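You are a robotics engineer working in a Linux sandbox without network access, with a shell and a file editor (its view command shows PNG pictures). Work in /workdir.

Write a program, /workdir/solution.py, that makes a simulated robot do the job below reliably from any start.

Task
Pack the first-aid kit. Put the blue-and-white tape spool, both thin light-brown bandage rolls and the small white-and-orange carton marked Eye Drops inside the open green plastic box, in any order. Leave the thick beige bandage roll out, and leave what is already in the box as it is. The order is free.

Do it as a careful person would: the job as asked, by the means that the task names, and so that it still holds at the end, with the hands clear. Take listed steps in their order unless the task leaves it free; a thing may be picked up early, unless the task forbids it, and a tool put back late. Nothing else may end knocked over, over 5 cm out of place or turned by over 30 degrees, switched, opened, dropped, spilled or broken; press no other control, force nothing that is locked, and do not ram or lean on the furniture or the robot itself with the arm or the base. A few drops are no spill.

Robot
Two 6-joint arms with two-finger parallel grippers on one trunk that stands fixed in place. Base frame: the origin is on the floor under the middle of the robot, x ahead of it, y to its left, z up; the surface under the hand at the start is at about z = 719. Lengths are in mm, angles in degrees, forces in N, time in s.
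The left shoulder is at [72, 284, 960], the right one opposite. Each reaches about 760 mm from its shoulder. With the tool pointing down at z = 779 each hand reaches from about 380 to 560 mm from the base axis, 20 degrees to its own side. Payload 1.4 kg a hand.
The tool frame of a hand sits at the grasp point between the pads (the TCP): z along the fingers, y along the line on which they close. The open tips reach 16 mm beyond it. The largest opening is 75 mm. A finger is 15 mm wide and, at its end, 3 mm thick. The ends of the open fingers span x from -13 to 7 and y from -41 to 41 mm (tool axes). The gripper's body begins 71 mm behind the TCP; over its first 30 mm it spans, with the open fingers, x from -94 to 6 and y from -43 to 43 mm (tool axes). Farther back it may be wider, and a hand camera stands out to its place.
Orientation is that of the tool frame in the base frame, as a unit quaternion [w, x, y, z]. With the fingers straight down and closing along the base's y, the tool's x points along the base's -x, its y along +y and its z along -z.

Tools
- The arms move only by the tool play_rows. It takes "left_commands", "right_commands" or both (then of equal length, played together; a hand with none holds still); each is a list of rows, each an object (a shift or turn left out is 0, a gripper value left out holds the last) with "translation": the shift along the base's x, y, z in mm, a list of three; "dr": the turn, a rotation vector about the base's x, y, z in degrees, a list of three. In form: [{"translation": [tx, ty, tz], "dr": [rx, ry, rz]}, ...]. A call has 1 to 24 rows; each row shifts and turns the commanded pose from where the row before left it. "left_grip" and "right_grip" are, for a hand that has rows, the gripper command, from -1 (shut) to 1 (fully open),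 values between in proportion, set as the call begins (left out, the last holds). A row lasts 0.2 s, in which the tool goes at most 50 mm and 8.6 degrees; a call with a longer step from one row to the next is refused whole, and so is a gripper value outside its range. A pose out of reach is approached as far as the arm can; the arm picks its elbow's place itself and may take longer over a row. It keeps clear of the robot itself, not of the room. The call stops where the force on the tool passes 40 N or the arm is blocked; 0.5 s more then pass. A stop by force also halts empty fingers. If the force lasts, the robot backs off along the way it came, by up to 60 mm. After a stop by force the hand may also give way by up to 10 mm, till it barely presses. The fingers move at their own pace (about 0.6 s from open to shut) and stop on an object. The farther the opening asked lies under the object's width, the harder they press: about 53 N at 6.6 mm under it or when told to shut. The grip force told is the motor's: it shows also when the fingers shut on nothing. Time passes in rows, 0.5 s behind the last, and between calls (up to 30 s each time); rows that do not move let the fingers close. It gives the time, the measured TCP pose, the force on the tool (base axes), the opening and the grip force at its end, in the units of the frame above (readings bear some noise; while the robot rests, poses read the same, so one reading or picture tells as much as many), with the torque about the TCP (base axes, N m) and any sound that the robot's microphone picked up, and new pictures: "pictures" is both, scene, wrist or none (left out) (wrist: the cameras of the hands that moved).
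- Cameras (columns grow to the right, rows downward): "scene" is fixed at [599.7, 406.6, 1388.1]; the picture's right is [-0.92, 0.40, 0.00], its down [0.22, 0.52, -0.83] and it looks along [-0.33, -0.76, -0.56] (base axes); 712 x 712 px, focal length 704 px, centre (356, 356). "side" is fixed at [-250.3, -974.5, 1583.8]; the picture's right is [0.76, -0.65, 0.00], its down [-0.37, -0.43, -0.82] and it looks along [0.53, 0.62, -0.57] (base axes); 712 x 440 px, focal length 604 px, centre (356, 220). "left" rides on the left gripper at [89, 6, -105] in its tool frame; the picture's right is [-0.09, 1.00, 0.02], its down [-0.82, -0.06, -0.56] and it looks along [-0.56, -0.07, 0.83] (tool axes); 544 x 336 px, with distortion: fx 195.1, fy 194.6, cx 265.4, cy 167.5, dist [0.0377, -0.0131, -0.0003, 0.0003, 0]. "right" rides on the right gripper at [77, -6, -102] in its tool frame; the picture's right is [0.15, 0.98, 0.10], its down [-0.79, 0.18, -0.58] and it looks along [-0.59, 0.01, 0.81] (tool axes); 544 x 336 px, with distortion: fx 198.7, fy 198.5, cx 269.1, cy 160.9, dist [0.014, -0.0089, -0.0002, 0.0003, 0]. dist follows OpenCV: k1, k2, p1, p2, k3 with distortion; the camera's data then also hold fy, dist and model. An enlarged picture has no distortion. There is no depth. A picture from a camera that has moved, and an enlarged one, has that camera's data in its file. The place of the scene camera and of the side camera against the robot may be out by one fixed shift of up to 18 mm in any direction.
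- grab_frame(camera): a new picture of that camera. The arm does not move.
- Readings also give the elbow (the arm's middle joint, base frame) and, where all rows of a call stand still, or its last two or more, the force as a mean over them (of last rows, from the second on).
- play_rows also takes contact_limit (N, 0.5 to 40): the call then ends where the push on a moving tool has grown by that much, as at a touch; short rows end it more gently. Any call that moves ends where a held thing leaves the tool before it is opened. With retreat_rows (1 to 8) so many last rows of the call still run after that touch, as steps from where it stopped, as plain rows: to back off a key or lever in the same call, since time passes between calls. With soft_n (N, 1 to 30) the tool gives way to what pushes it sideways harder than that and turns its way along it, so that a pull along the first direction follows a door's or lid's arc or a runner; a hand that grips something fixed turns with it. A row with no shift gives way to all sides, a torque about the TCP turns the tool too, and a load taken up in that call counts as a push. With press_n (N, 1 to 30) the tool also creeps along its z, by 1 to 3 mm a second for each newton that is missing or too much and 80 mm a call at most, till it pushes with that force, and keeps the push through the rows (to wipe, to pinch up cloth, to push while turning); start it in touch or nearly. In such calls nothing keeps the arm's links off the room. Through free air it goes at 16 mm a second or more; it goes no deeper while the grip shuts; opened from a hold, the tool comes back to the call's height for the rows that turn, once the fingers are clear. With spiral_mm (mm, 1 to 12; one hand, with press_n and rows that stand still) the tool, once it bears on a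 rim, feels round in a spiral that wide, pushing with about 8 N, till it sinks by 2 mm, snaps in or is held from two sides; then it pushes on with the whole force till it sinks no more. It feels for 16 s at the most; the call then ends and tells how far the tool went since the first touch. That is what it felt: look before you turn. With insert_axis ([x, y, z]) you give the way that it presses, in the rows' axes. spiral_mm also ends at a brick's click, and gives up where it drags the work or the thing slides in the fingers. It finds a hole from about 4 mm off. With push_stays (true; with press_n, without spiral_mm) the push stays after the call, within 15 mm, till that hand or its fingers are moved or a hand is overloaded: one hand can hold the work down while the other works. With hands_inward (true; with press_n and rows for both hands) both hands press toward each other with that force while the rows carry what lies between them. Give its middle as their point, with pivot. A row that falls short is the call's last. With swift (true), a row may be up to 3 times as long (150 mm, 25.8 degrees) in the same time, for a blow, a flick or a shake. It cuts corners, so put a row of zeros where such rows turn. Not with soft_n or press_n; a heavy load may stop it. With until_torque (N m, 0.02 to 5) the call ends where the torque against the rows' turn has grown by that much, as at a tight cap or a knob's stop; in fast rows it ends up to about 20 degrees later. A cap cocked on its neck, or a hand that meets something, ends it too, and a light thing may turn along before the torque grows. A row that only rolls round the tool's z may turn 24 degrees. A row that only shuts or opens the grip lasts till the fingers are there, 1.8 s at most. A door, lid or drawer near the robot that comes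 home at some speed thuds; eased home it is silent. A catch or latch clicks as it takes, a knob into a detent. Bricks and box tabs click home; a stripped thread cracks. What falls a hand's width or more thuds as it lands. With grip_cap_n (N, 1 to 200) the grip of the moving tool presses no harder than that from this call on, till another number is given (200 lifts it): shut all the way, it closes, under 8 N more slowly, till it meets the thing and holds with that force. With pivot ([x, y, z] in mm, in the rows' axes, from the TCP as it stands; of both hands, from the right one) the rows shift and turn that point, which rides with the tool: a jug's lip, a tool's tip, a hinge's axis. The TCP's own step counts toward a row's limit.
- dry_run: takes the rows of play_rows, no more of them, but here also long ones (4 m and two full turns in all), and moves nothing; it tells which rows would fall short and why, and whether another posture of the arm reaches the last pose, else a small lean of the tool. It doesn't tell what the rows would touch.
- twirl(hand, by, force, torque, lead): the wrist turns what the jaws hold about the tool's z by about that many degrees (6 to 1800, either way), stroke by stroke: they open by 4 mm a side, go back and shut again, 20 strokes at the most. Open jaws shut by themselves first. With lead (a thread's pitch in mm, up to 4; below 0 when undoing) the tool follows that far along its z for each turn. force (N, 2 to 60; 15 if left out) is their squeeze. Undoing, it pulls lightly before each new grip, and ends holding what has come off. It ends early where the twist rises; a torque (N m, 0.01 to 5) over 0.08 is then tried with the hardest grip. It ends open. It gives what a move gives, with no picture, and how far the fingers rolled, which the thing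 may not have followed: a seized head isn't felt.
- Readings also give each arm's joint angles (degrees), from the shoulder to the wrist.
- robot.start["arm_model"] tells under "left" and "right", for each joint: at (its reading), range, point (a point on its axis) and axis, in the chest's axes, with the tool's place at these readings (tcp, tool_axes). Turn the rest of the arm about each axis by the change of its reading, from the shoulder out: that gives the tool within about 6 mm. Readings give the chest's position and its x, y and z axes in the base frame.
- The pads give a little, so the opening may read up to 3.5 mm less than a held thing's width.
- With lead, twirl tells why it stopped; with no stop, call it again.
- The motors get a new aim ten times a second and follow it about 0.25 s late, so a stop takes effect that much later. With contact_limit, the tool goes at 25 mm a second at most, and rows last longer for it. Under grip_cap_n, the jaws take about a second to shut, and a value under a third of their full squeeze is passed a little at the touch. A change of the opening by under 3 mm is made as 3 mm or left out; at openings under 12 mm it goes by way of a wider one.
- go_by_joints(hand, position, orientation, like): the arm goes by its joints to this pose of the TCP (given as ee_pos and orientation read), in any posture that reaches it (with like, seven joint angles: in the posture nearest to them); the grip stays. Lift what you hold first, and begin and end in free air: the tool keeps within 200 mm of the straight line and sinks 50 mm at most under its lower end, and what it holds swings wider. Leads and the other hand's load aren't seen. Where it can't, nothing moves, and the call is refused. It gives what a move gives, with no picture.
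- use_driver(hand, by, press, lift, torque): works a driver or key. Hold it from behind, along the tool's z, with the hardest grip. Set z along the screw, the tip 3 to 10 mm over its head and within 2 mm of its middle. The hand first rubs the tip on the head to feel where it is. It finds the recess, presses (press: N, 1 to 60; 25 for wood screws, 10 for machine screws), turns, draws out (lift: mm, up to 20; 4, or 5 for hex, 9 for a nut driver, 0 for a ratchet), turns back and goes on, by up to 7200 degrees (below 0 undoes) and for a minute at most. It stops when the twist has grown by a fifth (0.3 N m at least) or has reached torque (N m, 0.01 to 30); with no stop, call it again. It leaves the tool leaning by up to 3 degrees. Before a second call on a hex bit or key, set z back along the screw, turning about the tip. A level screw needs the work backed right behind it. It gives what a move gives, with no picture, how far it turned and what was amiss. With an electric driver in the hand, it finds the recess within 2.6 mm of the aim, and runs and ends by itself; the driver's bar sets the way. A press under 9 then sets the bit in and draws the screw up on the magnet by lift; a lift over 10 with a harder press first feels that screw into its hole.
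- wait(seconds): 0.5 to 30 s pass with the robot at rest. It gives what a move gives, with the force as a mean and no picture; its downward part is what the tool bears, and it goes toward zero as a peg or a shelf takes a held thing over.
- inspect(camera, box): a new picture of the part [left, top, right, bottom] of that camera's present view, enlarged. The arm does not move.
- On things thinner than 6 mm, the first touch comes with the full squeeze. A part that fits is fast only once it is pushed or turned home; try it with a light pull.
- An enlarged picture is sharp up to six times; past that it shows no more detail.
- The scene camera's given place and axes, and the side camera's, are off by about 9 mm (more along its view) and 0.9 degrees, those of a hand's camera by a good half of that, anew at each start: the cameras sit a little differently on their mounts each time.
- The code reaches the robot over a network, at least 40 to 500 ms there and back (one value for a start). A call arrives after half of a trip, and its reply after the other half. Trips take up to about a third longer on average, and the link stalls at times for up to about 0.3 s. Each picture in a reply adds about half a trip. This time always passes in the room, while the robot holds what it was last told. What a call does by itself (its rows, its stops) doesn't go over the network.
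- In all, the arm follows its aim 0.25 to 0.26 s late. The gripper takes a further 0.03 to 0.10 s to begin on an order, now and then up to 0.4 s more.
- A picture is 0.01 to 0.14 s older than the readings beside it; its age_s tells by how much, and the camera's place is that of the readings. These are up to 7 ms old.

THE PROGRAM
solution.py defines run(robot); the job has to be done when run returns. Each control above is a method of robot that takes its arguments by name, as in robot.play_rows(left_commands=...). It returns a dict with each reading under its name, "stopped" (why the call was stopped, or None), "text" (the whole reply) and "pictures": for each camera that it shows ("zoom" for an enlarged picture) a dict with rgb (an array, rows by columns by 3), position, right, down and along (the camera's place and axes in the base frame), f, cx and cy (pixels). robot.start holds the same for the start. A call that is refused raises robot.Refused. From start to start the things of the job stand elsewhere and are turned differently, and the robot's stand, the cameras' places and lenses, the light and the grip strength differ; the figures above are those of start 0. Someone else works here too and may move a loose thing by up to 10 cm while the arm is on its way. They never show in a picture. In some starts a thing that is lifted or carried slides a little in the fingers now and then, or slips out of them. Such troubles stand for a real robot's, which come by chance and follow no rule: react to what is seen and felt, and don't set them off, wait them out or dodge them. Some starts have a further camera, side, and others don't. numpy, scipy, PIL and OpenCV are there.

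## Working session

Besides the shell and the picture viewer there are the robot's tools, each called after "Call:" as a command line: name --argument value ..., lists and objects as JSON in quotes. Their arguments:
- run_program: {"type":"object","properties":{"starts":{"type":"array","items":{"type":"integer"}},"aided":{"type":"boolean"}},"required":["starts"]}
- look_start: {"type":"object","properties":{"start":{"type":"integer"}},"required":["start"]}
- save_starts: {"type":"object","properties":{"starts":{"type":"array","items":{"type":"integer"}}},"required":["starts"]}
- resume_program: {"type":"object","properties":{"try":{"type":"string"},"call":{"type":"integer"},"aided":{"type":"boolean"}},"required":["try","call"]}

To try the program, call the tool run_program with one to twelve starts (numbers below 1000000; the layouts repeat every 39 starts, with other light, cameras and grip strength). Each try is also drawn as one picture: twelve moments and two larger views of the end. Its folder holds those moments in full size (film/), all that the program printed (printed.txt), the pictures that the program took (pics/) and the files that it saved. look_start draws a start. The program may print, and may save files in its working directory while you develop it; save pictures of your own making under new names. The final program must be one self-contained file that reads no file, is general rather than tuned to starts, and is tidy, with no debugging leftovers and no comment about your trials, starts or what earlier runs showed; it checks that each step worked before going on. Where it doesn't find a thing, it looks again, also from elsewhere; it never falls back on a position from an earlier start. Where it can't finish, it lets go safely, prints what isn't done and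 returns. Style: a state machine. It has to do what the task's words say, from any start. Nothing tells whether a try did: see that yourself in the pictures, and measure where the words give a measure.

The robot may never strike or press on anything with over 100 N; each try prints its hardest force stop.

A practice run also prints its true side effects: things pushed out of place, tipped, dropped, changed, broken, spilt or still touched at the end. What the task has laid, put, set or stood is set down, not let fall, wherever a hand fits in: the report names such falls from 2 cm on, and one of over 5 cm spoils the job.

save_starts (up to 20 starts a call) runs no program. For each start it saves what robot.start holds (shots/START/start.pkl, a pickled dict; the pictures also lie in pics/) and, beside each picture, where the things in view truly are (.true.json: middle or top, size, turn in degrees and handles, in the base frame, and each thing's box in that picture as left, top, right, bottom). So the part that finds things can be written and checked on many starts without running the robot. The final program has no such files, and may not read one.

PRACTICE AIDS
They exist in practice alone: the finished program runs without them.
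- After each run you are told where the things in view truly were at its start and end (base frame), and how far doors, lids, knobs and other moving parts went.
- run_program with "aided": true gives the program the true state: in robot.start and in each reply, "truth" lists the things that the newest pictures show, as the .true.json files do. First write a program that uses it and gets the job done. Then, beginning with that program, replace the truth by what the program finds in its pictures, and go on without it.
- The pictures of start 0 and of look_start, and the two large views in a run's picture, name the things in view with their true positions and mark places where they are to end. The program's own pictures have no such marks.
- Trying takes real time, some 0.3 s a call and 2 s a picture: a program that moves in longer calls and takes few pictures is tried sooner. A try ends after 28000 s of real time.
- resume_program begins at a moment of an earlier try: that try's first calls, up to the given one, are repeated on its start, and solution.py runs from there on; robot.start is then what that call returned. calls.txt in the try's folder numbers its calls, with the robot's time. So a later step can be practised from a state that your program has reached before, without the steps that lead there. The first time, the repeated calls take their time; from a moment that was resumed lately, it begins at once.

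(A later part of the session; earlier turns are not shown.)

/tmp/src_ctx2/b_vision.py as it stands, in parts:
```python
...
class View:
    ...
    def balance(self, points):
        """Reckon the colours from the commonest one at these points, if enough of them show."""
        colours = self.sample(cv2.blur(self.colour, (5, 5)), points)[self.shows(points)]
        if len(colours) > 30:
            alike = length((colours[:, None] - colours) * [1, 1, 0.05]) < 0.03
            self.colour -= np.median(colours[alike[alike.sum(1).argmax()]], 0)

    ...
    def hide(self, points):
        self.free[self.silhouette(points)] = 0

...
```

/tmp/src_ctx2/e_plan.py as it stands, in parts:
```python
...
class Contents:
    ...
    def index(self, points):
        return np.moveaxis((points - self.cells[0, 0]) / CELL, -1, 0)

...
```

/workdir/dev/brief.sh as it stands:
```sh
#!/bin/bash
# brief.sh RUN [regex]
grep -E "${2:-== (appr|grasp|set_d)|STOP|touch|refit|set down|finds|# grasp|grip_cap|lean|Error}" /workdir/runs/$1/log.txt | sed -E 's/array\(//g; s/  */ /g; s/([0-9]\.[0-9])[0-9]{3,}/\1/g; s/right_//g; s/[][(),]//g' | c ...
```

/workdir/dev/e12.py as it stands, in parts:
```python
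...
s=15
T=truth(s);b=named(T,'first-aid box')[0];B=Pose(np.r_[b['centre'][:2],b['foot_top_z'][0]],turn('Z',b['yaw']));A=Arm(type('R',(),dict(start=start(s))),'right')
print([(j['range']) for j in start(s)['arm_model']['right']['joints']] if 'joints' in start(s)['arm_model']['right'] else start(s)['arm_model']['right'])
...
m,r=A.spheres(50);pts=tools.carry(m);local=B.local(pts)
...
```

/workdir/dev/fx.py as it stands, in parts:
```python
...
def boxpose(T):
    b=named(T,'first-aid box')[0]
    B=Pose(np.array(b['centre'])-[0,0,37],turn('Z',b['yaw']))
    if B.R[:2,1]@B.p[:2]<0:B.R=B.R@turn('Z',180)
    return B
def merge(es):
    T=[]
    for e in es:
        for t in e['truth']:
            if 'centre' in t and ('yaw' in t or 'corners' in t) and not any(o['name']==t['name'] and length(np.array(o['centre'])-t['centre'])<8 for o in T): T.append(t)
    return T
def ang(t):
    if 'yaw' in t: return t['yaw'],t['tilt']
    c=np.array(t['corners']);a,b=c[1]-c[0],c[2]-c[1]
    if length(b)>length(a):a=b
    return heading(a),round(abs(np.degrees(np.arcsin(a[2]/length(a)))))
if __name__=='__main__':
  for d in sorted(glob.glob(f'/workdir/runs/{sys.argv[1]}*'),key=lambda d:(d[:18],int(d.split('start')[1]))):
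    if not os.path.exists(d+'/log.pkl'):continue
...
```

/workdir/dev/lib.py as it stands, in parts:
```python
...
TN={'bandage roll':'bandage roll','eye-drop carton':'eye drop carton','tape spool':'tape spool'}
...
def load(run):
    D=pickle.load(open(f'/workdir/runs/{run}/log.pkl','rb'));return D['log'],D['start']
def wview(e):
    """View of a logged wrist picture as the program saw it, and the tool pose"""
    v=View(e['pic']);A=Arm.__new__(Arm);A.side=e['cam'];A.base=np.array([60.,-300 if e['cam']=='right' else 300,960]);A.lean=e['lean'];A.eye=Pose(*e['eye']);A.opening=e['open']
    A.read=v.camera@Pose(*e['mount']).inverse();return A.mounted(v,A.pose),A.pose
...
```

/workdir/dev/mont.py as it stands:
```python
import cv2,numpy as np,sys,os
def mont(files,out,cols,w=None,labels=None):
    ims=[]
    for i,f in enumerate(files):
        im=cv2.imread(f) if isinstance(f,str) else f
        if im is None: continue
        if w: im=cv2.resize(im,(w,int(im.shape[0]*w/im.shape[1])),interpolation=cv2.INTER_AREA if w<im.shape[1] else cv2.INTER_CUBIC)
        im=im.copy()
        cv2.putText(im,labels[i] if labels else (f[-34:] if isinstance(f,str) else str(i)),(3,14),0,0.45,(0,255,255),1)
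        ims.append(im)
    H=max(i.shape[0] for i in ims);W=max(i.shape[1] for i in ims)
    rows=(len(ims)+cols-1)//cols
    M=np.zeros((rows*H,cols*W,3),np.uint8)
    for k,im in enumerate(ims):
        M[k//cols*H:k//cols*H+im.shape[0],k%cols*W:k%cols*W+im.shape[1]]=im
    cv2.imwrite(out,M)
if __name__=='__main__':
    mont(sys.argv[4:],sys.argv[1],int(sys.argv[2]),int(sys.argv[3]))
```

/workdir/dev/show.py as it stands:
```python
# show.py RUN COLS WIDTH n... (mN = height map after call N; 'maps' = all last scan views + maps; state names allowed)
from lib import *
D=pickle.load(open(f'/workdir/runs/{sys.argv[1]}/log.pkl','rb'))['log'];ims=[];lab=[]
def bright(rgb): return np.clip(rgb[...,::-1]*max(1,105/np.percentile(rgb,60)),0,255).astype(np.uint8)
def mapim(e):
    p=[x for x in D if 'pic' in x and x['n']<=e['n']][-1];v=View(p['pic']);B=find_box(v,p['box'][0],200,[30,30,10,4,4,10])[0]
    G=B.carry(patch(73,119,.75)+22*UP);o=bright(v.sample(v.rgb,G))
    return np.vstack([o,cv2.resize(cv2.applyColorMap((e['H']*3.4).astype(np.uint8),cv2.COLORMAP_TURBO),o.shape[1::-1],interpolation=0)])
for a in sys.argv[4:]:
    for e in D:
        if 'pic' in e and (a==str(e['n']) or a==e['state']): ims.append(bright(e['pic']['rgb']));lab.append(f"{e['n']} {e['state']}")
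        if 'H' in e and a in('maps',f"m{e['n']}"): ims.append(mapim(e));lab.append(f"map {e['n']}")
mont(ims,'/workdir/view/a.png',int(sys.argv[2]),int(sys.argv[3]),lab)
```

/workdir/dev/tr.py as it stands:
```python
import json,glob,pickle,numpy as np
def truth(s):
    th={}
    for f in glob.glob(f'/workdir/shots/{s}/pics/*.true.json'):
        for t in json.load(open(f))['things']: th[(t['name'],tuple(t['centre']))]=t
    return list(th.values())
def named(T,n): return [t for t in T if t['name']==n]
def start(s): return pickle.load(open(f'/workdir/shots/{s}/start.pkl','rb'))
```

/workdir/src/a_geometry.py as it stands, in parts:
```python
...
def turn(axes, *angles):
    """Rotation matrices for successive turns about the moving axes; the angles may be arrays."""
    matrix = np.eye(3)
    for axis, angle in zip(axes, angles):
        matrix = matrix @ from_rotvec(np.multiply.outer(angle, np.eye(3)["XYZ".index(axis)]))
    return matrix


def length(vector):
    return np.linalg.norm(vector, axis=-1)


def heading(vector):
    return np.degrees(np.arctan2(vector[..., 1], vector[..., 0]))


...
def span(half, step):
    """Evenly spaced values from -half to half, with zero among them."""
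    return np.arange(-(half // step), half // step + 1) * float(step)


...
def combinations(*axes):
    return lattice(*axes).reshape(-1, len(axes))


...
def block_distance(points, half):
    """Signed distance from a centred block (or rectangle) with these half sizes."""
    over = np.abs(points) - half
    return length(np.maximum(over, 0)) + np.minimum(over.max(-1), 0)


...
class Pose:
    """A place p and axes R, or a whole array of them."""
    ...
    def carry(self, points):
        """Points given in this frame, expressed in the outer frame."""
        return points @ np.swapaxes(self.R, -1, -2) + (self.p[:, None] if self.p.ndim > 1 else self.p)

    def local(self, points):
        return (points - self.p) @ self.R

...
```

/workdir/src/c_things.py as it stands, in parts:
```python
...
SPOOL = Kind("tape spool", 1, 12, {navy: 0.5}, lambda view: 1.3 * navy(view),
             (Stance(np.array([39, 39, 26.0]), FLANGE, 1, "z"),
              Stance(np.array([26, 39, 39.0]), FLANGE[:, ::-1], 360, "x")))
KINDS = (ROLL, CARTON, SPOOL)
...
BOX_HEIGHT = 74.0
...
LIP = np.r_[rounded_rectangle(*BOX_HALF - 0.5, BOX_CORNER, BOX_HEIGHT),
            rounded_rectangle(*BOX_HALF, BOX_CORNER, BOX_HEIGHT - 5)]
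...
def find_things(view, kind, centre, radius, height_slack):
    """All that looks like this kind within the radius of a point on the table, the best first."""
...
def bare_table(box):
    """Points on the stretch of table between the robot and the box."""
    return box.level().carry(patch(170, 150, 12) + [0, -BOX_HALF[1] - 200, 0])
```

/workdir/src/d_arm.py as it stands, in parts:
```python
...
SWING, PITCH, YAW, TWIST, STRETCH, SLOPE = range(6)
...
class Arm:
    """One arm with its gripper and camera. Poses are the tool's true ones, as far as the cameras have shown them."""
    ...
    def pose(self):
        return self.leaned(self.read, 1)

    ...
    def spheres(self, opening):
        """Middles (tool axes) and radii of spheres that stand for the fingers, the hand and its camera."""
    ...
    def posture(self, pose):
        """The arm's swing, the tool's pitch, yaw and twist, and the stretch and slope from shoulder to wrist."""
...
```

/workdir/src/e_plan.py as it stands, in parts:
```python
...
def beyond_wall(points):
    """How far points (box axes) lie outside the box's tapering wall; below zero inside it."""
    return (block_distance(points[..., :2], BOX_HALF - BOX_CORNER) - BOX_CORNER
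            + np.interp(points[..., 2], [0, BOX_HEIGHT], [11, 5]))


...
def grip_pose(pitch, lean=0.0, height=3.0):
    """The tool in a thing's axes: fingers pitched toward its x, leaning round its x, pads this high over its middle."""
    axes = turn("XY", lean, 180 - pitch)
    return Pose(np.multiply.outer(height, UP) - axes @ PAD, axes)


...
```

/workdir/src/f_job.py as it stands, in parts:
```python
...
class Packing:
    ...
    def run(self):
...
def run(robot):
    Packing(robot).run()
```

View /workdir/view/a.png

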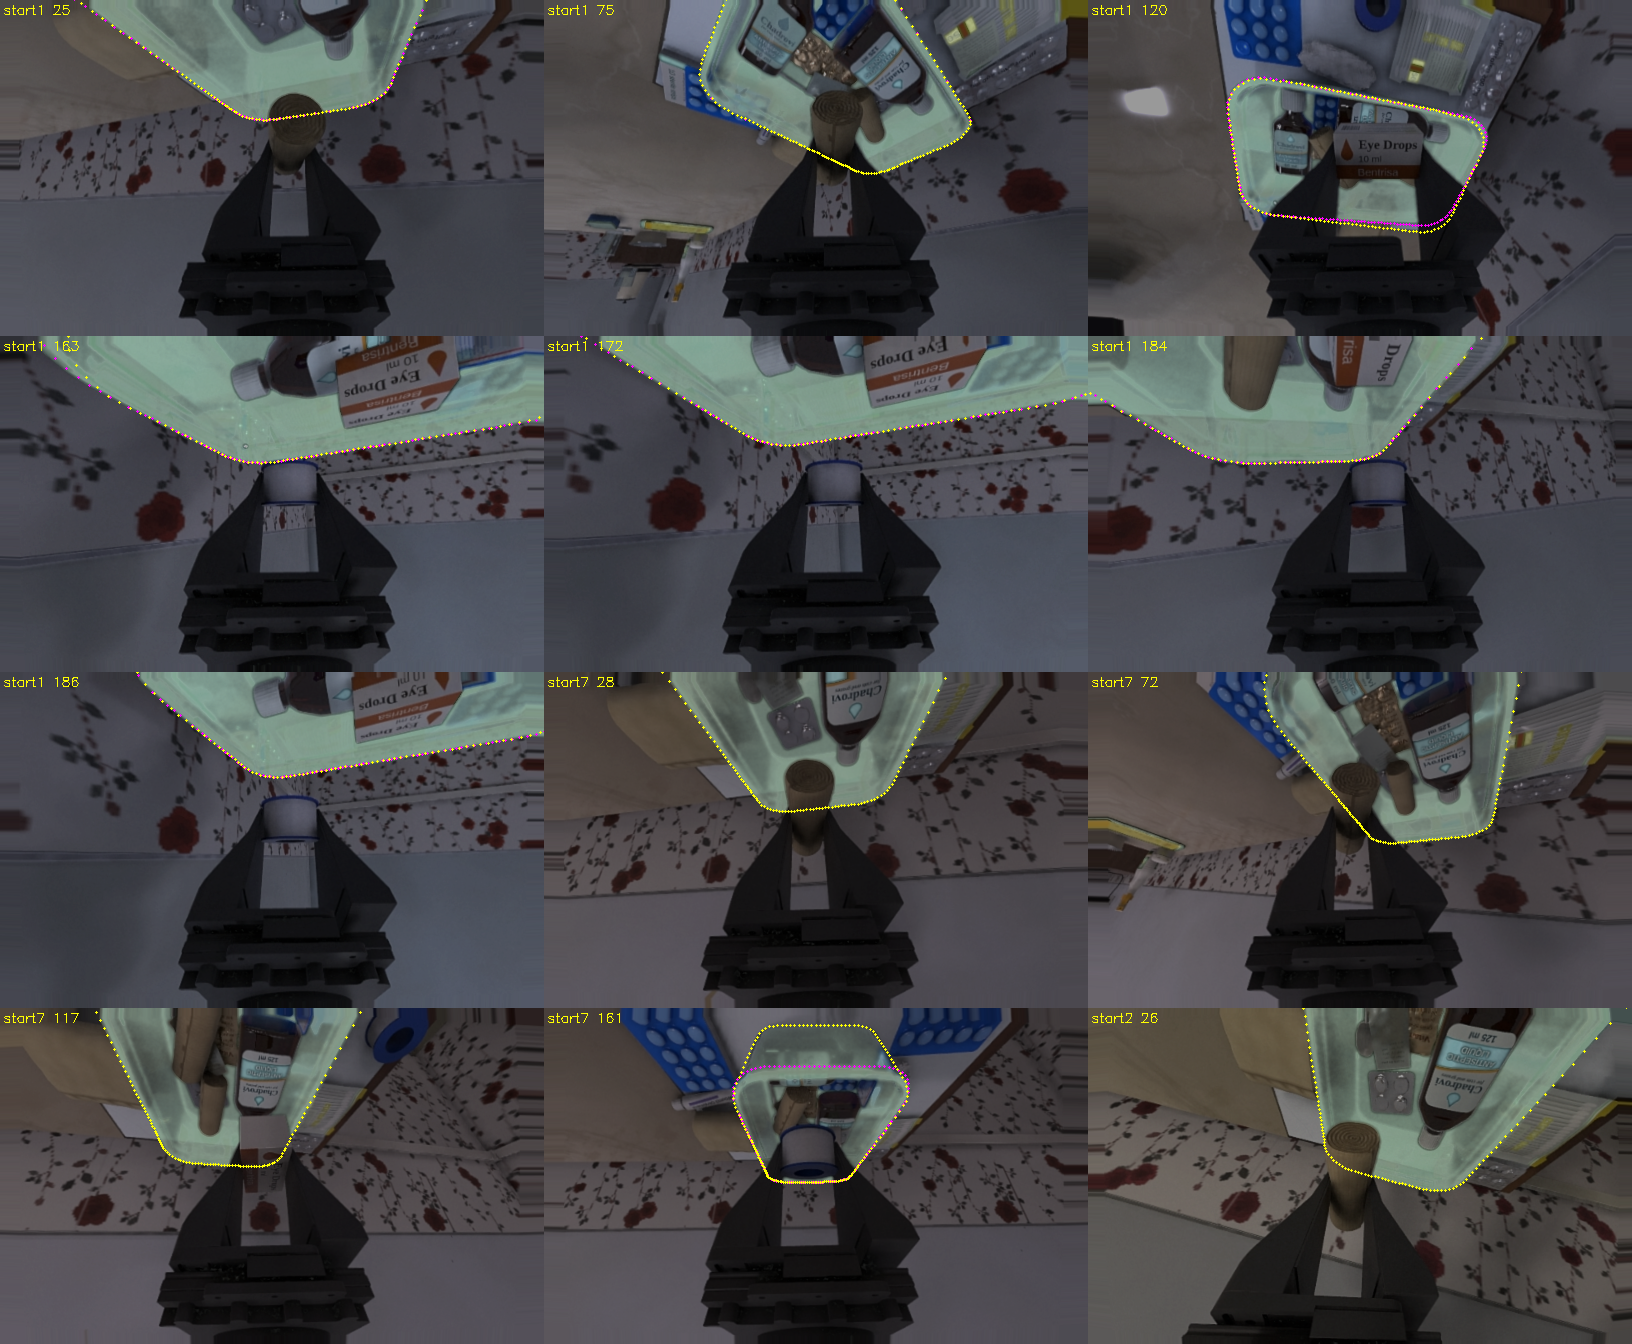

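```bash
cd /workdir/dev && cat > when.py <<'E'
# when.py RUN name : when a thing moved (logged truth)
from lib import *
from fx import *
D,S=load(sys.argv[1])
for n in sys.argv[2:]:
  seen=[]
  for e in [dict(S,n=0,state='start')]+D:
    for t in named(e.get('truth') or [],n):
        c=np.r_[t['centre'],ang(t)]
        if not any(np.abs(c-o).max()<2.5 for o in seen): seen.append(c);print(n,e['n'],e['state'],e.get('kind'),c.round().astype(int))
E
python when.py 011_start13 'first-aid box' 'medicine spoon'; awk '/^  118 /{f=1} f' ../runs/011_start13/log.txt | awk '/== scan_box/{exit} {print}' | sed -E 's/  */ /g' | cut -c1-170; ./brief.sh 011_start2 "== appr.*spool|== surv|finds \[\('t|finds \[\]|# grasp.*39.0|# grasp None|leads" 200;  ./brief.sh 011_start15 "== appr.*spool|== surv|finds \[\('t|finds \[\]|# grasp.*39.0|# grasp None|leads|pitch" 200 | head -20
```

```text
first-aid box 0 start None [ 640 -372  758 -135    0]
first-aid box 45 set_down bandage roll [ 646 -377  758 -133    0]
medicine spoon 0 start None [ 581 -388  728 -133    0]
medicine spoon 45 set_down bandage roll [ 588 -394  728 -132    0]
medicine spoon 181 scan_box tape spool [ 587 -395  728 -135   16]
 118 picture right
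 # refit 0.66 [ 2.4 -1.5 -1.9] [0.5 0.2 0.6]
 cpu 0.06
== set_down eye-drop carton
 119 r t=230.6 n=3 p=[ 651.1 -356.8 846.8] lag=[ 3.7 -3.8 11.2] F=[10.6 0.2 -0.2] o=31.5 g=6.5 
 120 r t=231.9 n=3 p=[ 654.5 -360.6 849.9] lag=[ 4.5 -3.1 10.0] F=[ 0.1 0.2 -2.2] o=31.5 g=6.4 
 121 r t=233.9 n=7 p=[ 667.0 -361.6 840.4] lag=[-0.3 -2.6 -7.9] F=[ 0.8 -0.2 0.9] o=31.5 g=6.0 
 122 r t=235.6 n=5 p=[ 662.0 -361.9 822.9] lag=[ 0.8 -1.9 -4.9] F=[ 3.8 -0.8 1.2] o=31.5 g=5.9 
 123 r t=237.2 n=5 p=[ 663.0 -361.5 809.1] lag=[ 1.4 -1.8 -3.4] F=[-12.2 0.4 1.2] o=31.5 g=5.6 
 124 r t=238.6 n=4 p=[ 664.7 -362.3 796.7] lag=[ 2.1 -0.9 -2.7] F=[-8.8 1.4 1.6] o=31.5 g=6.2 
 125 r t=239.9 n=3 p=[ 666.9 -360.9 796.4] lag=[ 1.2 -1.6 -7.1] F=[-8.8 -0.4 1.7] o=31.5 g=6.6 
 126 r t=241.1 n=3 p=[ 668.8 -362.1 795.8] lag=[ -1.1 -0.8 -11.5] F=[-5.5 0.4 2.8] o=31.5 g=5.9 
 127 r t=242.3 n=3 p=[ 670.1 -363.3 793.5] lag=[ -3.8 0.9 -14.0] F=[-11.4 0.7 2.2] o=31.5 g=6.1 
 128 r t=243.8 n=3 p=[ 671.5 -363.1 792.4] lag=[ -7.9 2.2 -16.3] F=[11.4 -0.4 2.6] o=31.7 g=6.3 
 129 r t=245.2 n=3 p=[ 671.1 -362.1 791.4] lag=[-10.5 2.5 -18.5] F=[ 2.3 -0.3 1.4] o=31.5 g=6.0 
 130 r t=246.7 n=4 p=[ 670.9 -362.6 790.7] lag=[-12.4 3.4 -23.7] F=[3.1 0.2 4.6] o=31.5 g=6.0 
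 # touch 4.94 [ 2.7 -1.1 10.0]
 131 picture right
 132 r t=248.1 n=3 p=[ 671.1 -363.2 791.7] lag=[-13.6 4.1 -16.7] F=[ 9.4 -0.4 2.6] o=31.5 g=6.5 
 133 r t=249.2 n=1 p=[ 662.2 -360.3 783.6] lag=[-4.7 1.2 -8.6] F=[2.2 0.3 1.8] o=41.6 g=0.1 right_grip=0.09 
 cpu 0.07
== survey 
 # leads 'band' 0.88  357.0 -115.5 732.9 'band' 0.66 249.5 -69.1 732.9 'band' 0.38 586.6 -46.0 733.0 'band' 0.38 632.9 -51.5 732.9 'eye-' 0.77  239.0 -334.6 733.9 'tape' 1.1 348.5 98.9 732.0 'band' 0.
 # grasp 52 28.0 -20.0 239.0 -73.3 754.2 188.0 -19.0 73.0 295.0
== approach tape spool
 # grasp 28 39.0 7.0 327.6 96.1 757.4 171.0 -4.0 -36.0 457.0
 # finds 
== approach tape spool
 # grasp 43 39.0 10.0  483.8 -130.9 763.6 174.0 10.0 74.0 426.0
 # finds 't' 0.35  523.7 -125.7 754.2 132.0
== survey tape spool
 # leads 'band' 0.38 564.7 -45.5 748.6 'band' 0.37 611.0 -51.2 748.5 'tape' 1.08 326.6 99.4 747.7 'band' 0.43 -107.6 158.3 748.5 'band' 0.36 600.8 -7.0 748.5 'tape' 0.45 277.9 15.2 754.0
== approach tape spool
 # grasp 28 39.0 7.0 324.8 97.1 757.3 170.0 1.0 4.0 459.0
 # finds 't' 0.99 333.0 95.8 745.6 -1.0
 # grasp 28 39.0 7.0 331.2 93.6 755.3 170.0 1.0 4.0 459.0
 # grasp 28 39.0 7.0 333.8 94.5 755.2 170.0 1.0 4.0 461.0
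== survey tape spool
 # leads 'band' 0.37 611.1 -51.7 748.4 'band' 0.47 -110.1 162.7 748.4 'tape' 0.36 279.8 15.4 753.9 'tape' 0.33 334.8 -12.4 753.9
== survey 
 # leads 'band' 0.94  525.1 -118.6 734.5 'band' 0.92 570.0 -13.4 734.7 'band' 0.47  572.8 -399.7 734.4 'eye-' 0.97 441.3 -42.8 735.3 'tape' 1.1  737.4 -110.5 733.3 'band' 0.47  625.7 -375.7 734.4 'eye
 # pitch costs  80.0 53.0 49.0 60.0 69.0 79.0 86.0 79.0 79.0 76.0 69.0 66.0 59.0 45.0 32.0 42.0 68.0 73.0 118.0 inf
 # pitch costs 112.0 104.0 94.0 81.0 68.0 57.0 59.0 53.0 52.0 53.0 46.0 43.0 36.0 21.0 13.0 36.0 46.0 105.0 122.0 inf
 # pitch costs 79.0 67.0 65.0 49.0 49.0 36.0 36.0 30.0 31.0 35.0 21.0 18.0 15.0 15.0 15.0 8.0 7.0 inf inf inf
 # pitch costs 99.0 63.0 48.0 57.0 61.0 62.0 55.0 63.0 47.0 18.0 9.0 8.0 13.0 18.0 9.0 3.0 1.0 76.0 inf inf
== approach tape spool
 # pitch costs  inf 67.0 64.0 49.0 45.0 39.0 42.0 36.0 20.0 10.0 4.0 2.0 3.0 10.0 20.0 22.0 30.0 58.0 56.0 inf
 # grasp None
== survey tape spool
 # leads 'band' 0.47  580.2 -413.7 728.0 'eye-' 0.46 722.3 -93.4 742.2 'tape' 1.1  744.7 -125.0 727.0 'band' 0.47  599.0 -358.5 728.0 'eye-' 0.59  914.1 -211.6 742.0 'eye-' 0.37  695.9 -129.8 742.0
== approach tape spool
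 # grasp None
== approach tape spool
 # grasp None
== approach tape spool
 # pitch costs 111.0 67.0 69.0 56.0 48.0 48.0 37.0 24.0 22.0 19.0 18.0 14.0 12.0 11.0 11.0 22.0 40.0 86.0 96.0 inf
 # grasp 38 39.0 35.0  519.3 -290.2 740.4 149.0 -14.0 -24.0 350.0
 # finds 
== survey tape spool
```

```bash
cd /workdir/dev && grep -nE "== |picture" ../runs/011_start2/log.txt | awk '/approach tape/{f=1} f' | head -12 | tr '\n' ' '; awk '/^  167 /{f=1} f' ../runs/011_start6/log.txt | awk '/== scan_box/{exit} {print}' | sed -E 's/  */ /g' | cut -c1-110;  awk '/== approach tape/{f=1} f' ../runs/011_start2/log.txt | head -12 | sed -E 's/  */ /g' | cut -c1-250; head -4 ../runs/011_start2/log.txt | cut -c1-200
```

```text
238:== approach tape spool 242:  145 picture right 245:== choose tape spool 247:== approach tape spool 252:  148 picture right 255:== choose tape spool 257:== survey tape spool 259:  150 picture scene 260:  151 picture side 263:== choose tape spool 265:== approach tape spool 268:  153 picture right  167 picture right
 # refit 0.72 [-6.7 2.9 2.6] [-0.3 -1.2 1.5]
 cpu 0.11
== set_down tape spool
 168 r t=379.6 n=5 p=[ 532.3 -359.4 825.4] lag=[-1.6 -1.7 25.7] F=[ 5.8 -0.1 -1.3] o=38.4 g=11.4 
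 169 r t=381.1 n=3 p=[ 533.7 -360.2 826.0] lag=[ 0.6 -2.6 26.0] F=[-0.9 0.3 -1.4] o=38.4 g=11.5 
 170 r t=382.9 n=3 p=[ 536.4 -361.0 828.4] lag=[ 0.3 -2.8 24.2] F=[ 4.3 2.1 -2.3] o=38.4 g=11.2 
 171 r t=385.3 n=7 p=[ 546.2 -362.9 810.7] lag=[-1.7 -1.7 13.9] F=[-1.8 1.1 1.5] o=38.4 g=11.5 
 172 r t=387.2 n=5 p=[ 546.0 -362.6 796.9] lag=[-2.9 -1.2 14.6] F=[-7.9 0.9 1.4] o=38.4 g=10.5 
 173 r t=389.2 n=5 p=[ 546.4 -362.3 784.0] lag=[-2.7 -1.0 15.1] F=[-5.5 0.0 1.4] o=38.4 g=11.3 
 174 r t=390.8 n=3 p=[ 548.8 -361.0 781.1] lag=[-5.2 -2.1 14.7] F=[4.3 0.0 1.4] o=38.4 g=11.3 
 175 r t=392.4 n=3 p=[ 548.2 -362.0 780.5] lag=[-5.6 -1.9 13.1] F=[-1.7 -0.2 2.4] o=38.4 g=10.7 
 176 r t=394.1 n=3 p=[ 547.5 -362.4 775.0] lag=[-4.8 -1.6 13.6] F=[-0.9 1.2 0.3] o=38.4 g=11.5 
 177 r t=395.7 n=3 p=[ 548.1 -362.3 769.7] lag=[-4.4 -1.4 14.0] F=[-1.4 0.9 1.5] o=38.4 g=11.2 
 178 r t=397.3 n=3 p=[ 550.1 -362.0 765.9] lag=[-5.4 -1.6 12.9] F=[-4.7 -0.6 2.4] o=38.4 g=10.5 
 179 r t=398.9 n=3 p=[ 552.4 -362.5 764.7] lag=[-8.0 -1.2 8.9] F=[ 0.1 -0.3 2.7] o=38.4 g=11.1 
 180 r t=400.6 n=4 p=[ 553.2 -363.5 763.8] lag=[-11.1 0.0 4.1] F=[-2.5 0.1 4.7] o=38.4 g=11.4 
 # touch -14.15 [ 5.5 -1.5 -6.2]
 181 picture right
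 182 r t=403.0 n=3 p=[ 553.2 -364.0 764.5] lag=[-12.4 0.6 11.4] F=[4.3 0.4 2.7] o=38.4 g=11.6 
 183 r t=404.4 n=1 p=[ 549.8 -363.1 762.9] lag=[-9.0 -0.3 13.0] F=[1.2 0.1 1.1] o=49.5 g=0.1 right_grip=0.31 
 cpu 0.08
== approach tape spool
 # pitch costs [68.0 61.0 54.0 32.0 6.0 0.0 0.0 0.0 0.0 0.0 0.0 0.0 3.0 8.0 12.0 19.0 22.0 22.0 41.0 88.0]
 # grasp (28, 39.0, 7.0, array([327.6, 96.1, 757.4]), array([171.0, -4.0, -36.0, 457.0]))
 144 r t=306.3 n=20 p=[457.0 93.0 881.1] lag=[-129.4 3.1 -10.6] F=[1.4 1.0 0.7] o=74.4 g=0.1 right hand out of reach, approached as far as the arm can: row 5 (row 5: the arm would meet the other arm; short by 7.0 mm and 3.0 degrees)
 145 picture right
 # finds []
 cpu 2.55
== choose tape spool
 cpu 0.0
== approach tape spool
 # pitch costs [68.0 57.0 58.0 44.0 17.0 16.0 16.0 16.0 15.0 14.0 14.0 14.0 14.0 14.0 14.0 17.0 28.0 28.0 37.0 49.0]
 # grasp (43, 39.0, 10.0, array([ 483.8, -130.9, 763.6]), array([174.0, 10.0, 74.0, 426.0]))
== survey 
  1 l t=8.8 n=15 p=[249.7 231.4 988.9] lag=[-1.8  0.2  1.1] F=[ 1.6 -2.3  1.0] o=75.1 g=0.1  
   # leads [('band', 0.88, array([ 357.0, -115.5,  732.9])), ('band', 0.66, array([249.5, -69.1, 732.9])), ('band', 0.38, array([586.6, -46.0, 733.0])), ('band', 0.38, array([632.9, -51.5, 732.9])), (
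   cpu 5.12
```

```bash
cd /workdir/dev && cat > e20.py <<'E'
from lib import *
from fx import boxpose
for s in range(20):
    T=truth(s);B=boxpose(T);S=start(s);R=np.array([60,-300.]);L=np.array([60,300.])
    print(s,'box',B.p[:2].astype(int),int(heading(B.R[:,1])),'robot in box',B.local(np.zeros(3))[:2].astype(int),*[f"{t['name'][:4]}({t['centre'][0]:.0f},{t['centre'][1]:.0f}|{length(t['centre'][:2]-R):.0f},{length(t['centre'][:2]-L):.0f})" for n in TN.values() for t in named(T,n)],'Lh',np.array(S['left_ee_pos'][:2]).astype(int),'Rh',np.array(S['right_ee_pos'][:2]).astype(int),'side' in S['pictures'])
E
python e20.py | sed -E 's/  */ /g'
```

```text
0 box [ 542 -437] -47 robot in box [ 98 -689] band(492,-195|445,657) band(434,-286|374,695) eye (343,-101|346,491) tape(626,-309|566,831) Lh [268 -40] Rh [ 282 -357] True
1 box [ 587 -453] -47 robot in box [ 133 -729] band(542,-211|490,702) band(483,-301|423,735) eye (254,-202|217,538) tape(685,-350|627,902) Lh [ 304 298] Rh [ 241 -309] True
2 box [ 478 13] 52 robot in box [-368 -304] band(247,-74|293,418) band(346,-117|340,506) eye (236,-338|180,662) tape(340,92|482,349) Lh [ 267 59] Rh [ 332 -212] True
3 box [ 570 -387] -44 robot in box [ 129 -676] band(514,-147|479,637) band(459,-239|404,671) eye (374,-228|322,614) tape(655,-240|598,804) Lh [271 -16] Rh [ 260 -295] True
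4 box [ 643 -351] -40 robot in box [ 144 -718] band(563,-118|535,654) band(517,-216|465,689) eye (463,-67|466,545) tape(706,-231|650,836) Lh [ 274 7] Rh [ 343 -335] True
5 box [ 591 -375] -43 robot in box [ 128 -687] band(525,-137|493,638) band(474,-231|420,673) eye (354,-253|298,626) tape(668,-245|610,817) Lh [ 271 2] Rh [ 310 -333] True
6 box [ 605 -428] -47 robot in box [ 163 -722] band(560,-186|513,697) band(501,-276|442,725) eye (506,-161|467,641) tape(692,-308|632,877) Lh [ 272 7] Rh [ 290 -365] True
7 box [ 598 -379] -41 robot in box [ 118 -698] band(528,-142|494,644) band(479,-238|424,682) eye (313,-28|371,414) tape(662,-241|605,809) Lh [ 273 17] Rh [ 294 -262] True
8 box [ 649 -366] -37 robot in box [ 111 -736] band(562,-135|528,664) band(520,-234|465,705) eye (372,-273|313,652) tape(708,-222|653,832) Lh [ 273 2] Rh [ 297 -354] True
9 box [ 624 -364] -43 robot in box [ 159 -704] band(558,-126|528,655) band(507,-221|454,686) eye (430,-172|392,600) tape(707,-238|650,841) Lh [ 271 12] Rh [ 279 -277] True
10 box [ 635 -375] -41 robot in box [ 146 -722] band(564,-139|529,668) band(515,-235|460,702) eye (318,-115|317,489) tape(730,-243|672,862) Lh [ 273 19] Rh [ 283 -275] True
11 box [ 596 -405] -41 robot in box [ 97 -713] band(527,-168|485,661) band(477,-263|419,701) eye (304,-101|315,469) tape(675,-277|615,843) Lh [271 -12] Rh [ 317 -420] True
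12 box [ 633 -338] -37 robot in box [ 123 -706] band(547,-107|524,635) band(504,-205|454,672) eye (350,-27|398,437) tape(706,-198|654,816) Lh [ 270 40] Rh [ 307 -246] True
13 box [ 640 -372] -44 robot in box [ 189 -715] band(581,-133|547,677) band(527,-226|473,703) eye (357,-7|417,427) tape(706,-255|648,852) Lh [ 270 14] Rh [ 309 -245] True
14 box [ 603 -435] -49 robot in box [ 182 -720] band(564,-191|516,704) band(503,-280|443,730) eye (376,-104|372,513) tape(709,-326|650,902) Lh [272 -4] Rh [ 269 -287] True
15 box [ 659 -261] -37 robot in box [ 200 -679] band(572,-31|578,610) band(530,-130|500,637) eye (447,-57|457,527) tape(741,-122|704,801) Lh [ 266 61] Rh [ 316 -235] True
16 box [ 600 -354] -44 robot in box [ 162 -677] band(540,-115|514,635) band(487,-208|437,664) eye (512,-51|516,572) tape(691,-239|634,830) Lh [ 269 47] Rh [ 311 -241] True
17 box [ 647 -387] -41 robot in box [ 145 -739] band(579,-150|540,687) band(529,-246|472,720) eye (541,-53|541,597) tape(730,-250|672,867) Lh [ 270 40] Rh [ 289 -266] True
18 box [ 617 -440] -47 robot in box [ 164 -739] band(570,-198|520,713) band(512,-288|452,742) eye (474,-119|452,589) tape(705,-299|645,880) Lh [ 272 0] Rh [ 331 -336] True
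19 box [ 577 -470] -49 robot in box [ 127 -733] band(535,-227|481,709) band(474,-316|414,742) eye (367,-287|307,662) tape(649,-361|592,885) Lh [ 274 1] Rh [ 321 -357] True
```

```bash
cd /workdir/dev && cat e12.py; cat > e21.py <<'E'
from lib import *
from fx import boxpose
class R: pass
s=int(sys.argv[1]);r=R();r.start=start(s);arm=Arm(r,'right');T=truth(s);box=boxpose(T);sp=named(T,'tape spool')[0];c=np.array(sp['centre'])
for t in T:
    l=box.local(np.array(t['centre']))
    if length(l[:2]-[-149,-29])<200 and beyond_wall(l)>0: print(t['name'],l.round(),t.get('size'),(t.get('top_z') or t['foot_top_z'][1])-box.p[2])
stance=SPOOL.stances[0]
yaw,pitch,lean,height=combinations(np.arange(0,360,3),np.arange(20,70,2),span(40,4),[3,7,11]).T
tools=Pose(c,np.eye(3))@Pose(np.zeros(3),turn('Z',yaw))@grip_pose(pitch,lean,height)
P=arm.posture(tools);ok=(np.abs(P[:,TWIST])<112)&(P[:,STRETCH]<540);tools,P,yaw,pitch,lean,height=[a[ok] for a in(tools,P,yaw,pitch,lean,height)]
m,rad=arm.spheres(55);pts=tools.carry(m);local=box.local(pts)
ob=(block_distance(np.maximum(np.stack([beyond_wall(local)+50,local[...,2]],-1),0),[55,BOX_HEIGHT])-rad).min(1)
tb=(local[...,2]-rad);fing=tb[:,rad==0].min(1);cam=tb[:,rad>0].min(1)
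for L in(0,8,16,24,32,40):
  for mb,mc in((5,5),(12,12)):
    k=np.where((np.abs(lean)<=L)&(ob>mb)&(cam>mc)&(fing>0))[0];b=k[P[k,STRETCH].argmin()]
    print(L,mb,'->',P[b],pitch[b],lean[b],height[b],'box',ob[b].round(),'cam',cam[b].round(),'fing',fing[b].round(),local[b,-1].round())
E
python e21.py 15
```

```text
from lib import *
s=15
T=truth(s);b=named(T,'first-aid box')[0];B=Pose(np.r_[b['centre'][:2],b['foot_top_z'][0]],turn('Z',b['yaw']));A=Arm(type('R',(),dict(start=start(s))),'right')
print([(j['range']) for j in start(s)['arm_model']['right']['joints']] if 'joints' in start(s)['arm_model']['right'] else start(s)['arm_model']['right'])
t=named(T,'tape spool')[0];P=np.array(t['centre']);print(B.local(P),B.p)
sw=heading(P-A.base)
yaw,pitch,lean,h=combinations(np.arange(-120,121,4),np.arange(-20,62,2),span(44,4),[3,6,9,12]).T
tools=Pose(P,turn('Z',sw))@Pose(np.zeros(3),turn('Z',yaw))@grip_pose(pitch,lean,h)
ang,st,bend=A.posture(tools);ok=(st<540)&(abs(ang[:,3])<115)
tools=tools[ok];yaw,pitch,lean,h,st,ang=[a[ok] for a in(yaw,pitch,lean,h,st,ang)]
m,r=A.spheres(50);pts=tools.carry(m);local=B.local(pts)
ob=(block_distance(np.maximum(np.stack([beyond_wall(local)+50,local[...,2]],-1),0),[55,BOX_HEIGHT])-r).min(1);ot=(local[...,2]-r).min(1)
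for L in(0,8,16,24,32,44):
  for cb in(0,6):
    g=np.where((ob>cb)&(ot>1)&(abs(lean)<=L))[0]
    if len(g): k=g[st[g].argmin()];print(L,cb,'stretch',st[k].round(1),'yaw',yaw[k],'pitch',pitch[k],'lean',lean[k],'h',h[k],'box',ob[k].round(),'table',ot[k].round(),ang[k])
tape spool [-160.0  -21.0   13.0] [39.0, 39.0, 26.0] 26.0
bandage roll [-128.0 -210.0   12.0] None 28.0
bandage roll [ -24.0 -182.0   11.0] None 28.0
0 5 -> [  17.1  133.3   12.6   11.6  533.4   91.9] 48.0 0.0 11.0 box 5.0 cam 12.0 fing 11.0 [ -60.0 -143.0   30.0]Traceback (most recent call last):
  File "/workdir/dev/e21.py", line 17, in <module>
    k=np.where((np.abs(lean)<=L)&(ob>mb)&(cam>mc)&(fing>0))[0];b=k[P[k,STRETCH].argmin()]
                                                                   ~~~~~~~~~~~~~~~~~~~^^
ValueError: attempt to get argmin of an empty sequence
```

```bash
cd /workdir/dev && sed -i 's/P\[:,STRETCH\]<540/P[:,STRETCH]<570/' e21.py && python e21.py 15 | tail -12; python - <<'E'
from lib import *
from fx import *
D,S=load('011_start15');T=merge([e for e in [S]+D if e.get('truth')][:12]);box=boxpose(T)
for t in T:
    l=box.local(np.array(t['centre']))
    if length(l[:2])<330 and beyond_wall(l)>0: print(t['name'],l.round(),t.get('size'),(t.get('top_z') or t['foot_top_z'][1])-box.p[2])
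E
python show.py 011_start15 2 700 $(grep -A6 "== approach tape" ../runs/011_start15/log.txt | grep "picture right" | head -1 | awk '{print $1}') $(grep "picture scene" ../runs/011_start15/log.txt | head -1 | awk '{print $1}')
```

```text
0 5 -> [  17.1  133.3   12.6   11.6  533.4   91.9] 48.0 0.0 11.0 box 5.0 cam 12.0 fing 11.0 [ -60.0 -143.0   30.0]
0 12 -> [  19.3  137.5   24.7   24.5  548.5   91.5] 48.0 0.0 11.0 box 12.0 cam 12.0 fing 11.0 [ -95.0 -165.0   30.0]
8 5 -> [  17.6  131.3   13.7    6.5  528.0   92.6] 50.0 -4.0 11.0 box 6.0 cam 7.0 fing 9.0 [ -53.0 -138.0   25.0]
8 12 -> [  18.9  134.6   19.2    7.2  540.8   91.9] 48.0 -8.0 11.0 box 12.0 cam 13.0 fing 7.0 [ -60.0 -144.0   31.0]
16 5 -> [  17.5  131.0   19.8   36.9  520.5   93.2] 50.0 16.0 11.0 box 5.0 cam 6.0 fing 3.0 [-110.0 -171.0   24.0]
16 12 -> [  18.2  137.0   24.1   45.4  537.7   91.8] 46.0 16.0 11.0 box 13.0 cam 16.0 fing 3.0 [-131.0 -176.0   34.0]
24 5 -> [  17.3  130.0   19.9   41.4  515.6   93.7] 50.0 20.0 11.0 box 5.0 cam 5.0 fing 2.0 [-118.0 -173.0   23.0]
24 12 -> [  18.6  136.9   26.6   52.4  534.7   92.2] 46.0 20.0 11.0 box 12.0 cam 16.0 fing 2.0 [-147.0 -178.0   34.0]
32 5 -> [  17.3  130.0   19.9   41.4  515.6   93.7] 50.0 20.0 11.0 box 5.0 cam 5.0 fing 2.0 [-118.0 -173.0   23.0]
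32 12 -> [  18.6  136.9   26.6   52.4  534.7   92.2] 46.0 20.0 11.0 box 12.0 cam 16.0 fing 2.0 [-147.0 -178.0   34.0]
40 5 -> [  17.3  130.0   19.9   41.4  515.6   93.7] 50.0 20.0 11.0 box 5.0 cam 5.0 fing 2.0 [-118.0 -173.0   23.0]
40 12 -> [  18.6  136.9   26.6   52.4  534.7   92.2] 46.0 20.0 11.0 box 12.0 cam 16.0 fing 2.0 [-147.0 -178.0   34.0]
tape spool [-160.0  -21.0   13.0] [39.0, 39.0, 26.0] 26.0
bandage roll [-128.0 -210.0   12.0] None 28.0
bandage roll [ -24.0 -182.0   11.0] None 28.0
eye drop carton [ -30.0 -293.0   15.0] [56.0, 32.0, 30.0] 30.0
tablet strip [130.0 -93.0  13.0] [67.0, 89.0, 5.0] 16.0
plaster pack [ 124.0 -102.0    5.0] [66.0, 110.0, 11.0] 11.0
tube cap [172.0 -19.0  10.0] [13.0, 13.0, 12.0] 18.0
ointment tube [134.0 -24.0   5.0] [25.0, 17.0, 83.0] 19.0
crepe bandage [ 124.0   28.0   21.0] None 45.0
cotton wool wad [-84.0 -37.0   8.0] None 20.0
tablet strip [-116.0 -113.0    2.0] [67.0, 89.0, 5.0] 5.0
cotton bud pouch [-126.0   61.0    7.0] None 15.0
foil tablet strip [-115.0  144.0    2.0] [106.0, 52.0, 6.0] 5.0
```

View /workdir/view/a.png

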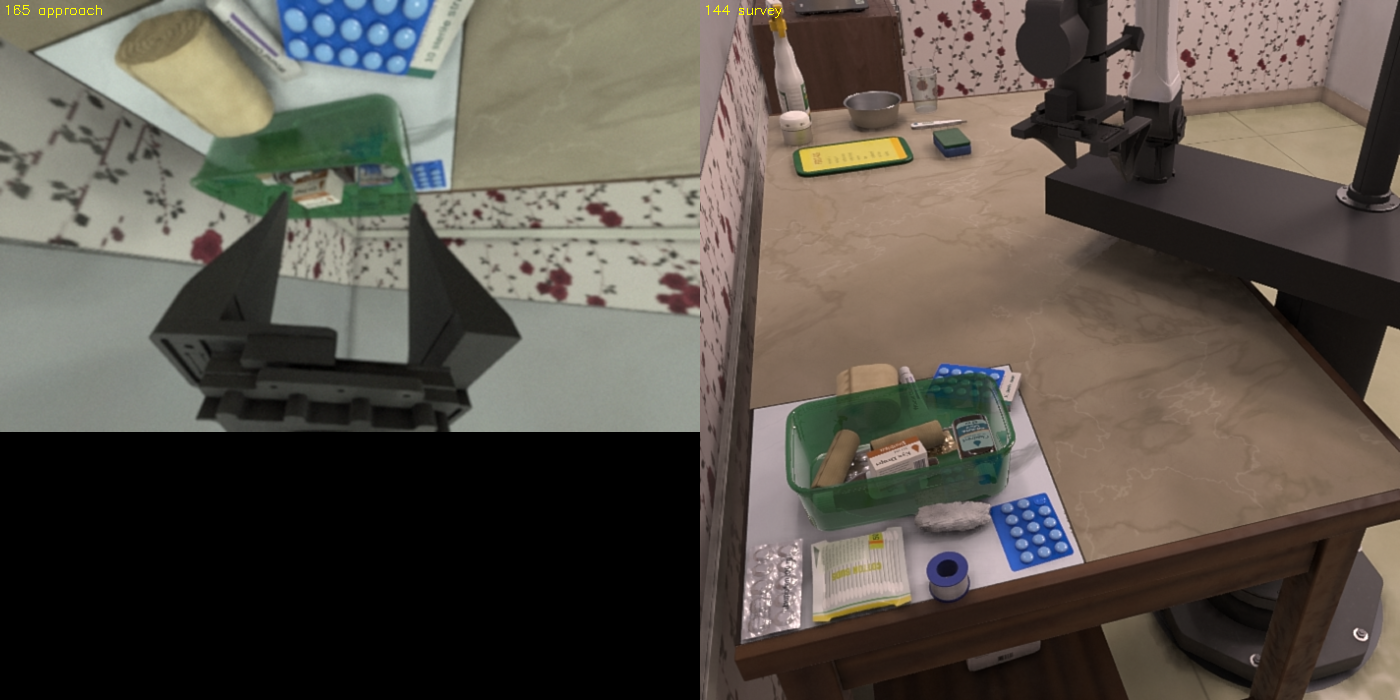

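```bash
cd /workdir/dev && cat ed.py; cat e8.py; grep -h "# gain" ../runs/011_*/log.txt | awk '{printf "%s ",$3}'; echo; cat > e22.py <<'E'
# hand-camera false positives
from lib import *
from fx import *
from multiprocessing import Pool
def one(run):
    D,S=load(run);out=[];k=0
    for e in D:
        if 'pic' in e and e['cam']=='right' and e['state'] in('approach','sweep','scan_box'):
            if e['state']=='scan_box':
                k+=1
                if k%4: continue
            v,tool=wview(e);B=Pose(*e['box']);v.hide(B.carry(LIP));v.balance(bare_table(B));T=[t for t in e['truth'] if 'centre' in t]
            for kind in KINDS:
                for t in find_things(v,kind,np.r_[tool.p[:2],B.p[2]],250,4):
                    if beyond_wall(B.local(t.pose.p))>5 and t.score>.33:
                        o=min(T,key=lambda o:length(t.pose.p[:2]-o['centre'][:2]));d=length(t.pose.p[:2]-o['centre'][:2])
                        out.append((o['name']==TN[kind.name] and d<40,round(t.score,2),run[4:],e['n'],e['state'][:4],kind.name[:4],kind.stances.index(t.stance),o['name'],int(d),int(length(t.pose.p[:2]-tool.p[:2]))))
    return out
with Pool(8) as p: R=sum(p.map(one,[d.split('/')[-1] for d in glob.glob(f'/workdir/runs/{sys.argv[1]}*')]),[])
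for r in sorted([r for r in R if not r[0]],key=lambda r:-r[1])[:22]: print(*r[1:])
for k in('band','eye-','tape'): print(k,np.percentile([r[1] for r in R if r[0] and r[5]==k and r[4]=='appr' and r[9]<40 and r[8]<20 and r[6]==0],[0,10,50])*100)
E
nproc; python e22.py 011
```

```text
def sub(f,*pairs):
    p='/workdir/src/'+f;s=open(p).read()
    for a,b in zip(pairs[::2],pairs[1::2]):
        if isinstance(a,tuple):
            i=s.index(a[0]);j=s.index(a[1],i+1) if a[1] else len(s);s=s[:i]+b+s[j:]
        else:
            assert s.count(a)==1,(s.count(a),a);s=s.replace(a,b)
    open(p,'w').write(s)
# offline planner check with a logged height map; places the four things in turn
from lib import *
from e15 import cm
G=[e for e in load('010_start13')[0] if 'H' in e][0]['H'];ims=[]
for s in map(int,sys.argv[1:]):
    C=Contents.__new__(Contents);C.measure=lambda s:G;C.changed=lambda a,b:G<-1;C.__init__(None)
    T=truth(s);b=named(T,'first-aid box')[0];J=Packing(type('R',(),dict(start=start(s))));J.note=lambda *a:0
    J.box=Pose(np.r_[b['centre'][:2],b['foot_top_z'][0]],turn('Z',b['yaw']));J.contents=C;print(s,end=': ');t0=time.time()
    for k in KINDS:
        for t in named(T,TN[k.name]):
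            yaw=t['yaw'] if 'yaw' in t else heading(max(np.diff(t['corners'],axis=0)[:2],key=length))
            J.thing=Thing(k,k.stances[0],Pose(np.array(t['centre']),turn('Z',yaw)));J.hold=None;J.neighbours=[];J.room={}
            if not J.plan(): print(k.name,'NO GRASP',end=' | ');continue
            S=J.thing.stance;tool,c2=plan_set_down(J.arm,J.box,C,S,J.room_for(S)[0],J.hold.grip,span(30,6))
            if not tool: print('NO PLACE',end=' | ');continue
            o=tool@J.hold.grip.inverse();C.record(S,o);C.update(None);e=Rotation.from_matrix(o.R).as_euler('ZXY',True)
            print(f"{k.name[0]}{S.size[1]:.0f} p{180-to_rotvec(J.hold.grip.R)[1]%360:.0f} c{J.hold.cost-.6*S.size[1]-c2:.0f}+{c2:.0f} l{e[1]:.0f} t{e[2]:.0f}",end=' | ')
    print(f'{time.time()-t0:.0f}s');ims.append(cm(C.heights,(198,122)))
mont(ims,'/workdir/view/a.png',5,None,sys.argv[1:])
0.0 4059.0 1809.0 3357.0 2529.0 0.0 3096.0 2043.0 1485.0 1908.0 0.0 4320.0 1458.0 1242.0 0.0 2970.0 2286.0 2556.0 1944.0 0.0 2916.0 1350.0 1296.0 1800.0 0.0 3555.0 1080.0 1440.0 1863.0 0.0 3546.0 1170.0 1998.0 1683.0 0.0 3114.0 1701.0 2088.0 1881.0 
2
0.7 start7 56 appr tape 1 tape spool 41 194
0.59 start3 100 appr tape 0 tablet strip 42 169
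0.57 start15 197 swee band 0 tablet strip 100 95
0.56 start1 54 appr tape 1 tape spool 51 236
0.54 start13 59 appr eye- 0 bandage roll 83 84
0.54 start5 140 scan band 0 antiseptic bottle 96 164
0.53 start13 10 scan band 0 bandage roll 80 155
0.53 start2 47 scan band 0 empty foil wrapper 71 113
0.52 start7 142 scan tape 1 crepe bandage 82 132
0.5 start5 140 scan band 0 crepe bandage 26 60
0.49 start15 165 appr tape 0 bottle cap 39 173
0.49 start15 197 swee band 0 tablet strip 133 138
0.49 start5 102 appr band 0 ointment tube 72 289
0.48 start5 96 scan band 0 crepe bandage 34 82
0.47 start15 101 appr tape 0 bottle cap 53 167
0.46 start15 206 swee band 0 crepe bandage 63 277
0.45 start15 160 swee band 0 crepe bandage 64 280
0.45 start15 227 swee band 0 crepe bandage 64 278
0.45 start3 96 scan tape 1 medicine spoon 101 185
0.45 start6 97 scan band 0 antiseptic bottle 92 157
0.45 start6 102 appr eye- 0 eye drop carton 146 143
0.44 start15 96 scan band 0 crepe bandage 26 71
band [ 75.0  75.0  83.5]
eye- [ 78.0  81.2  89.0]
tape [  93.0   96.6  100.0]
```

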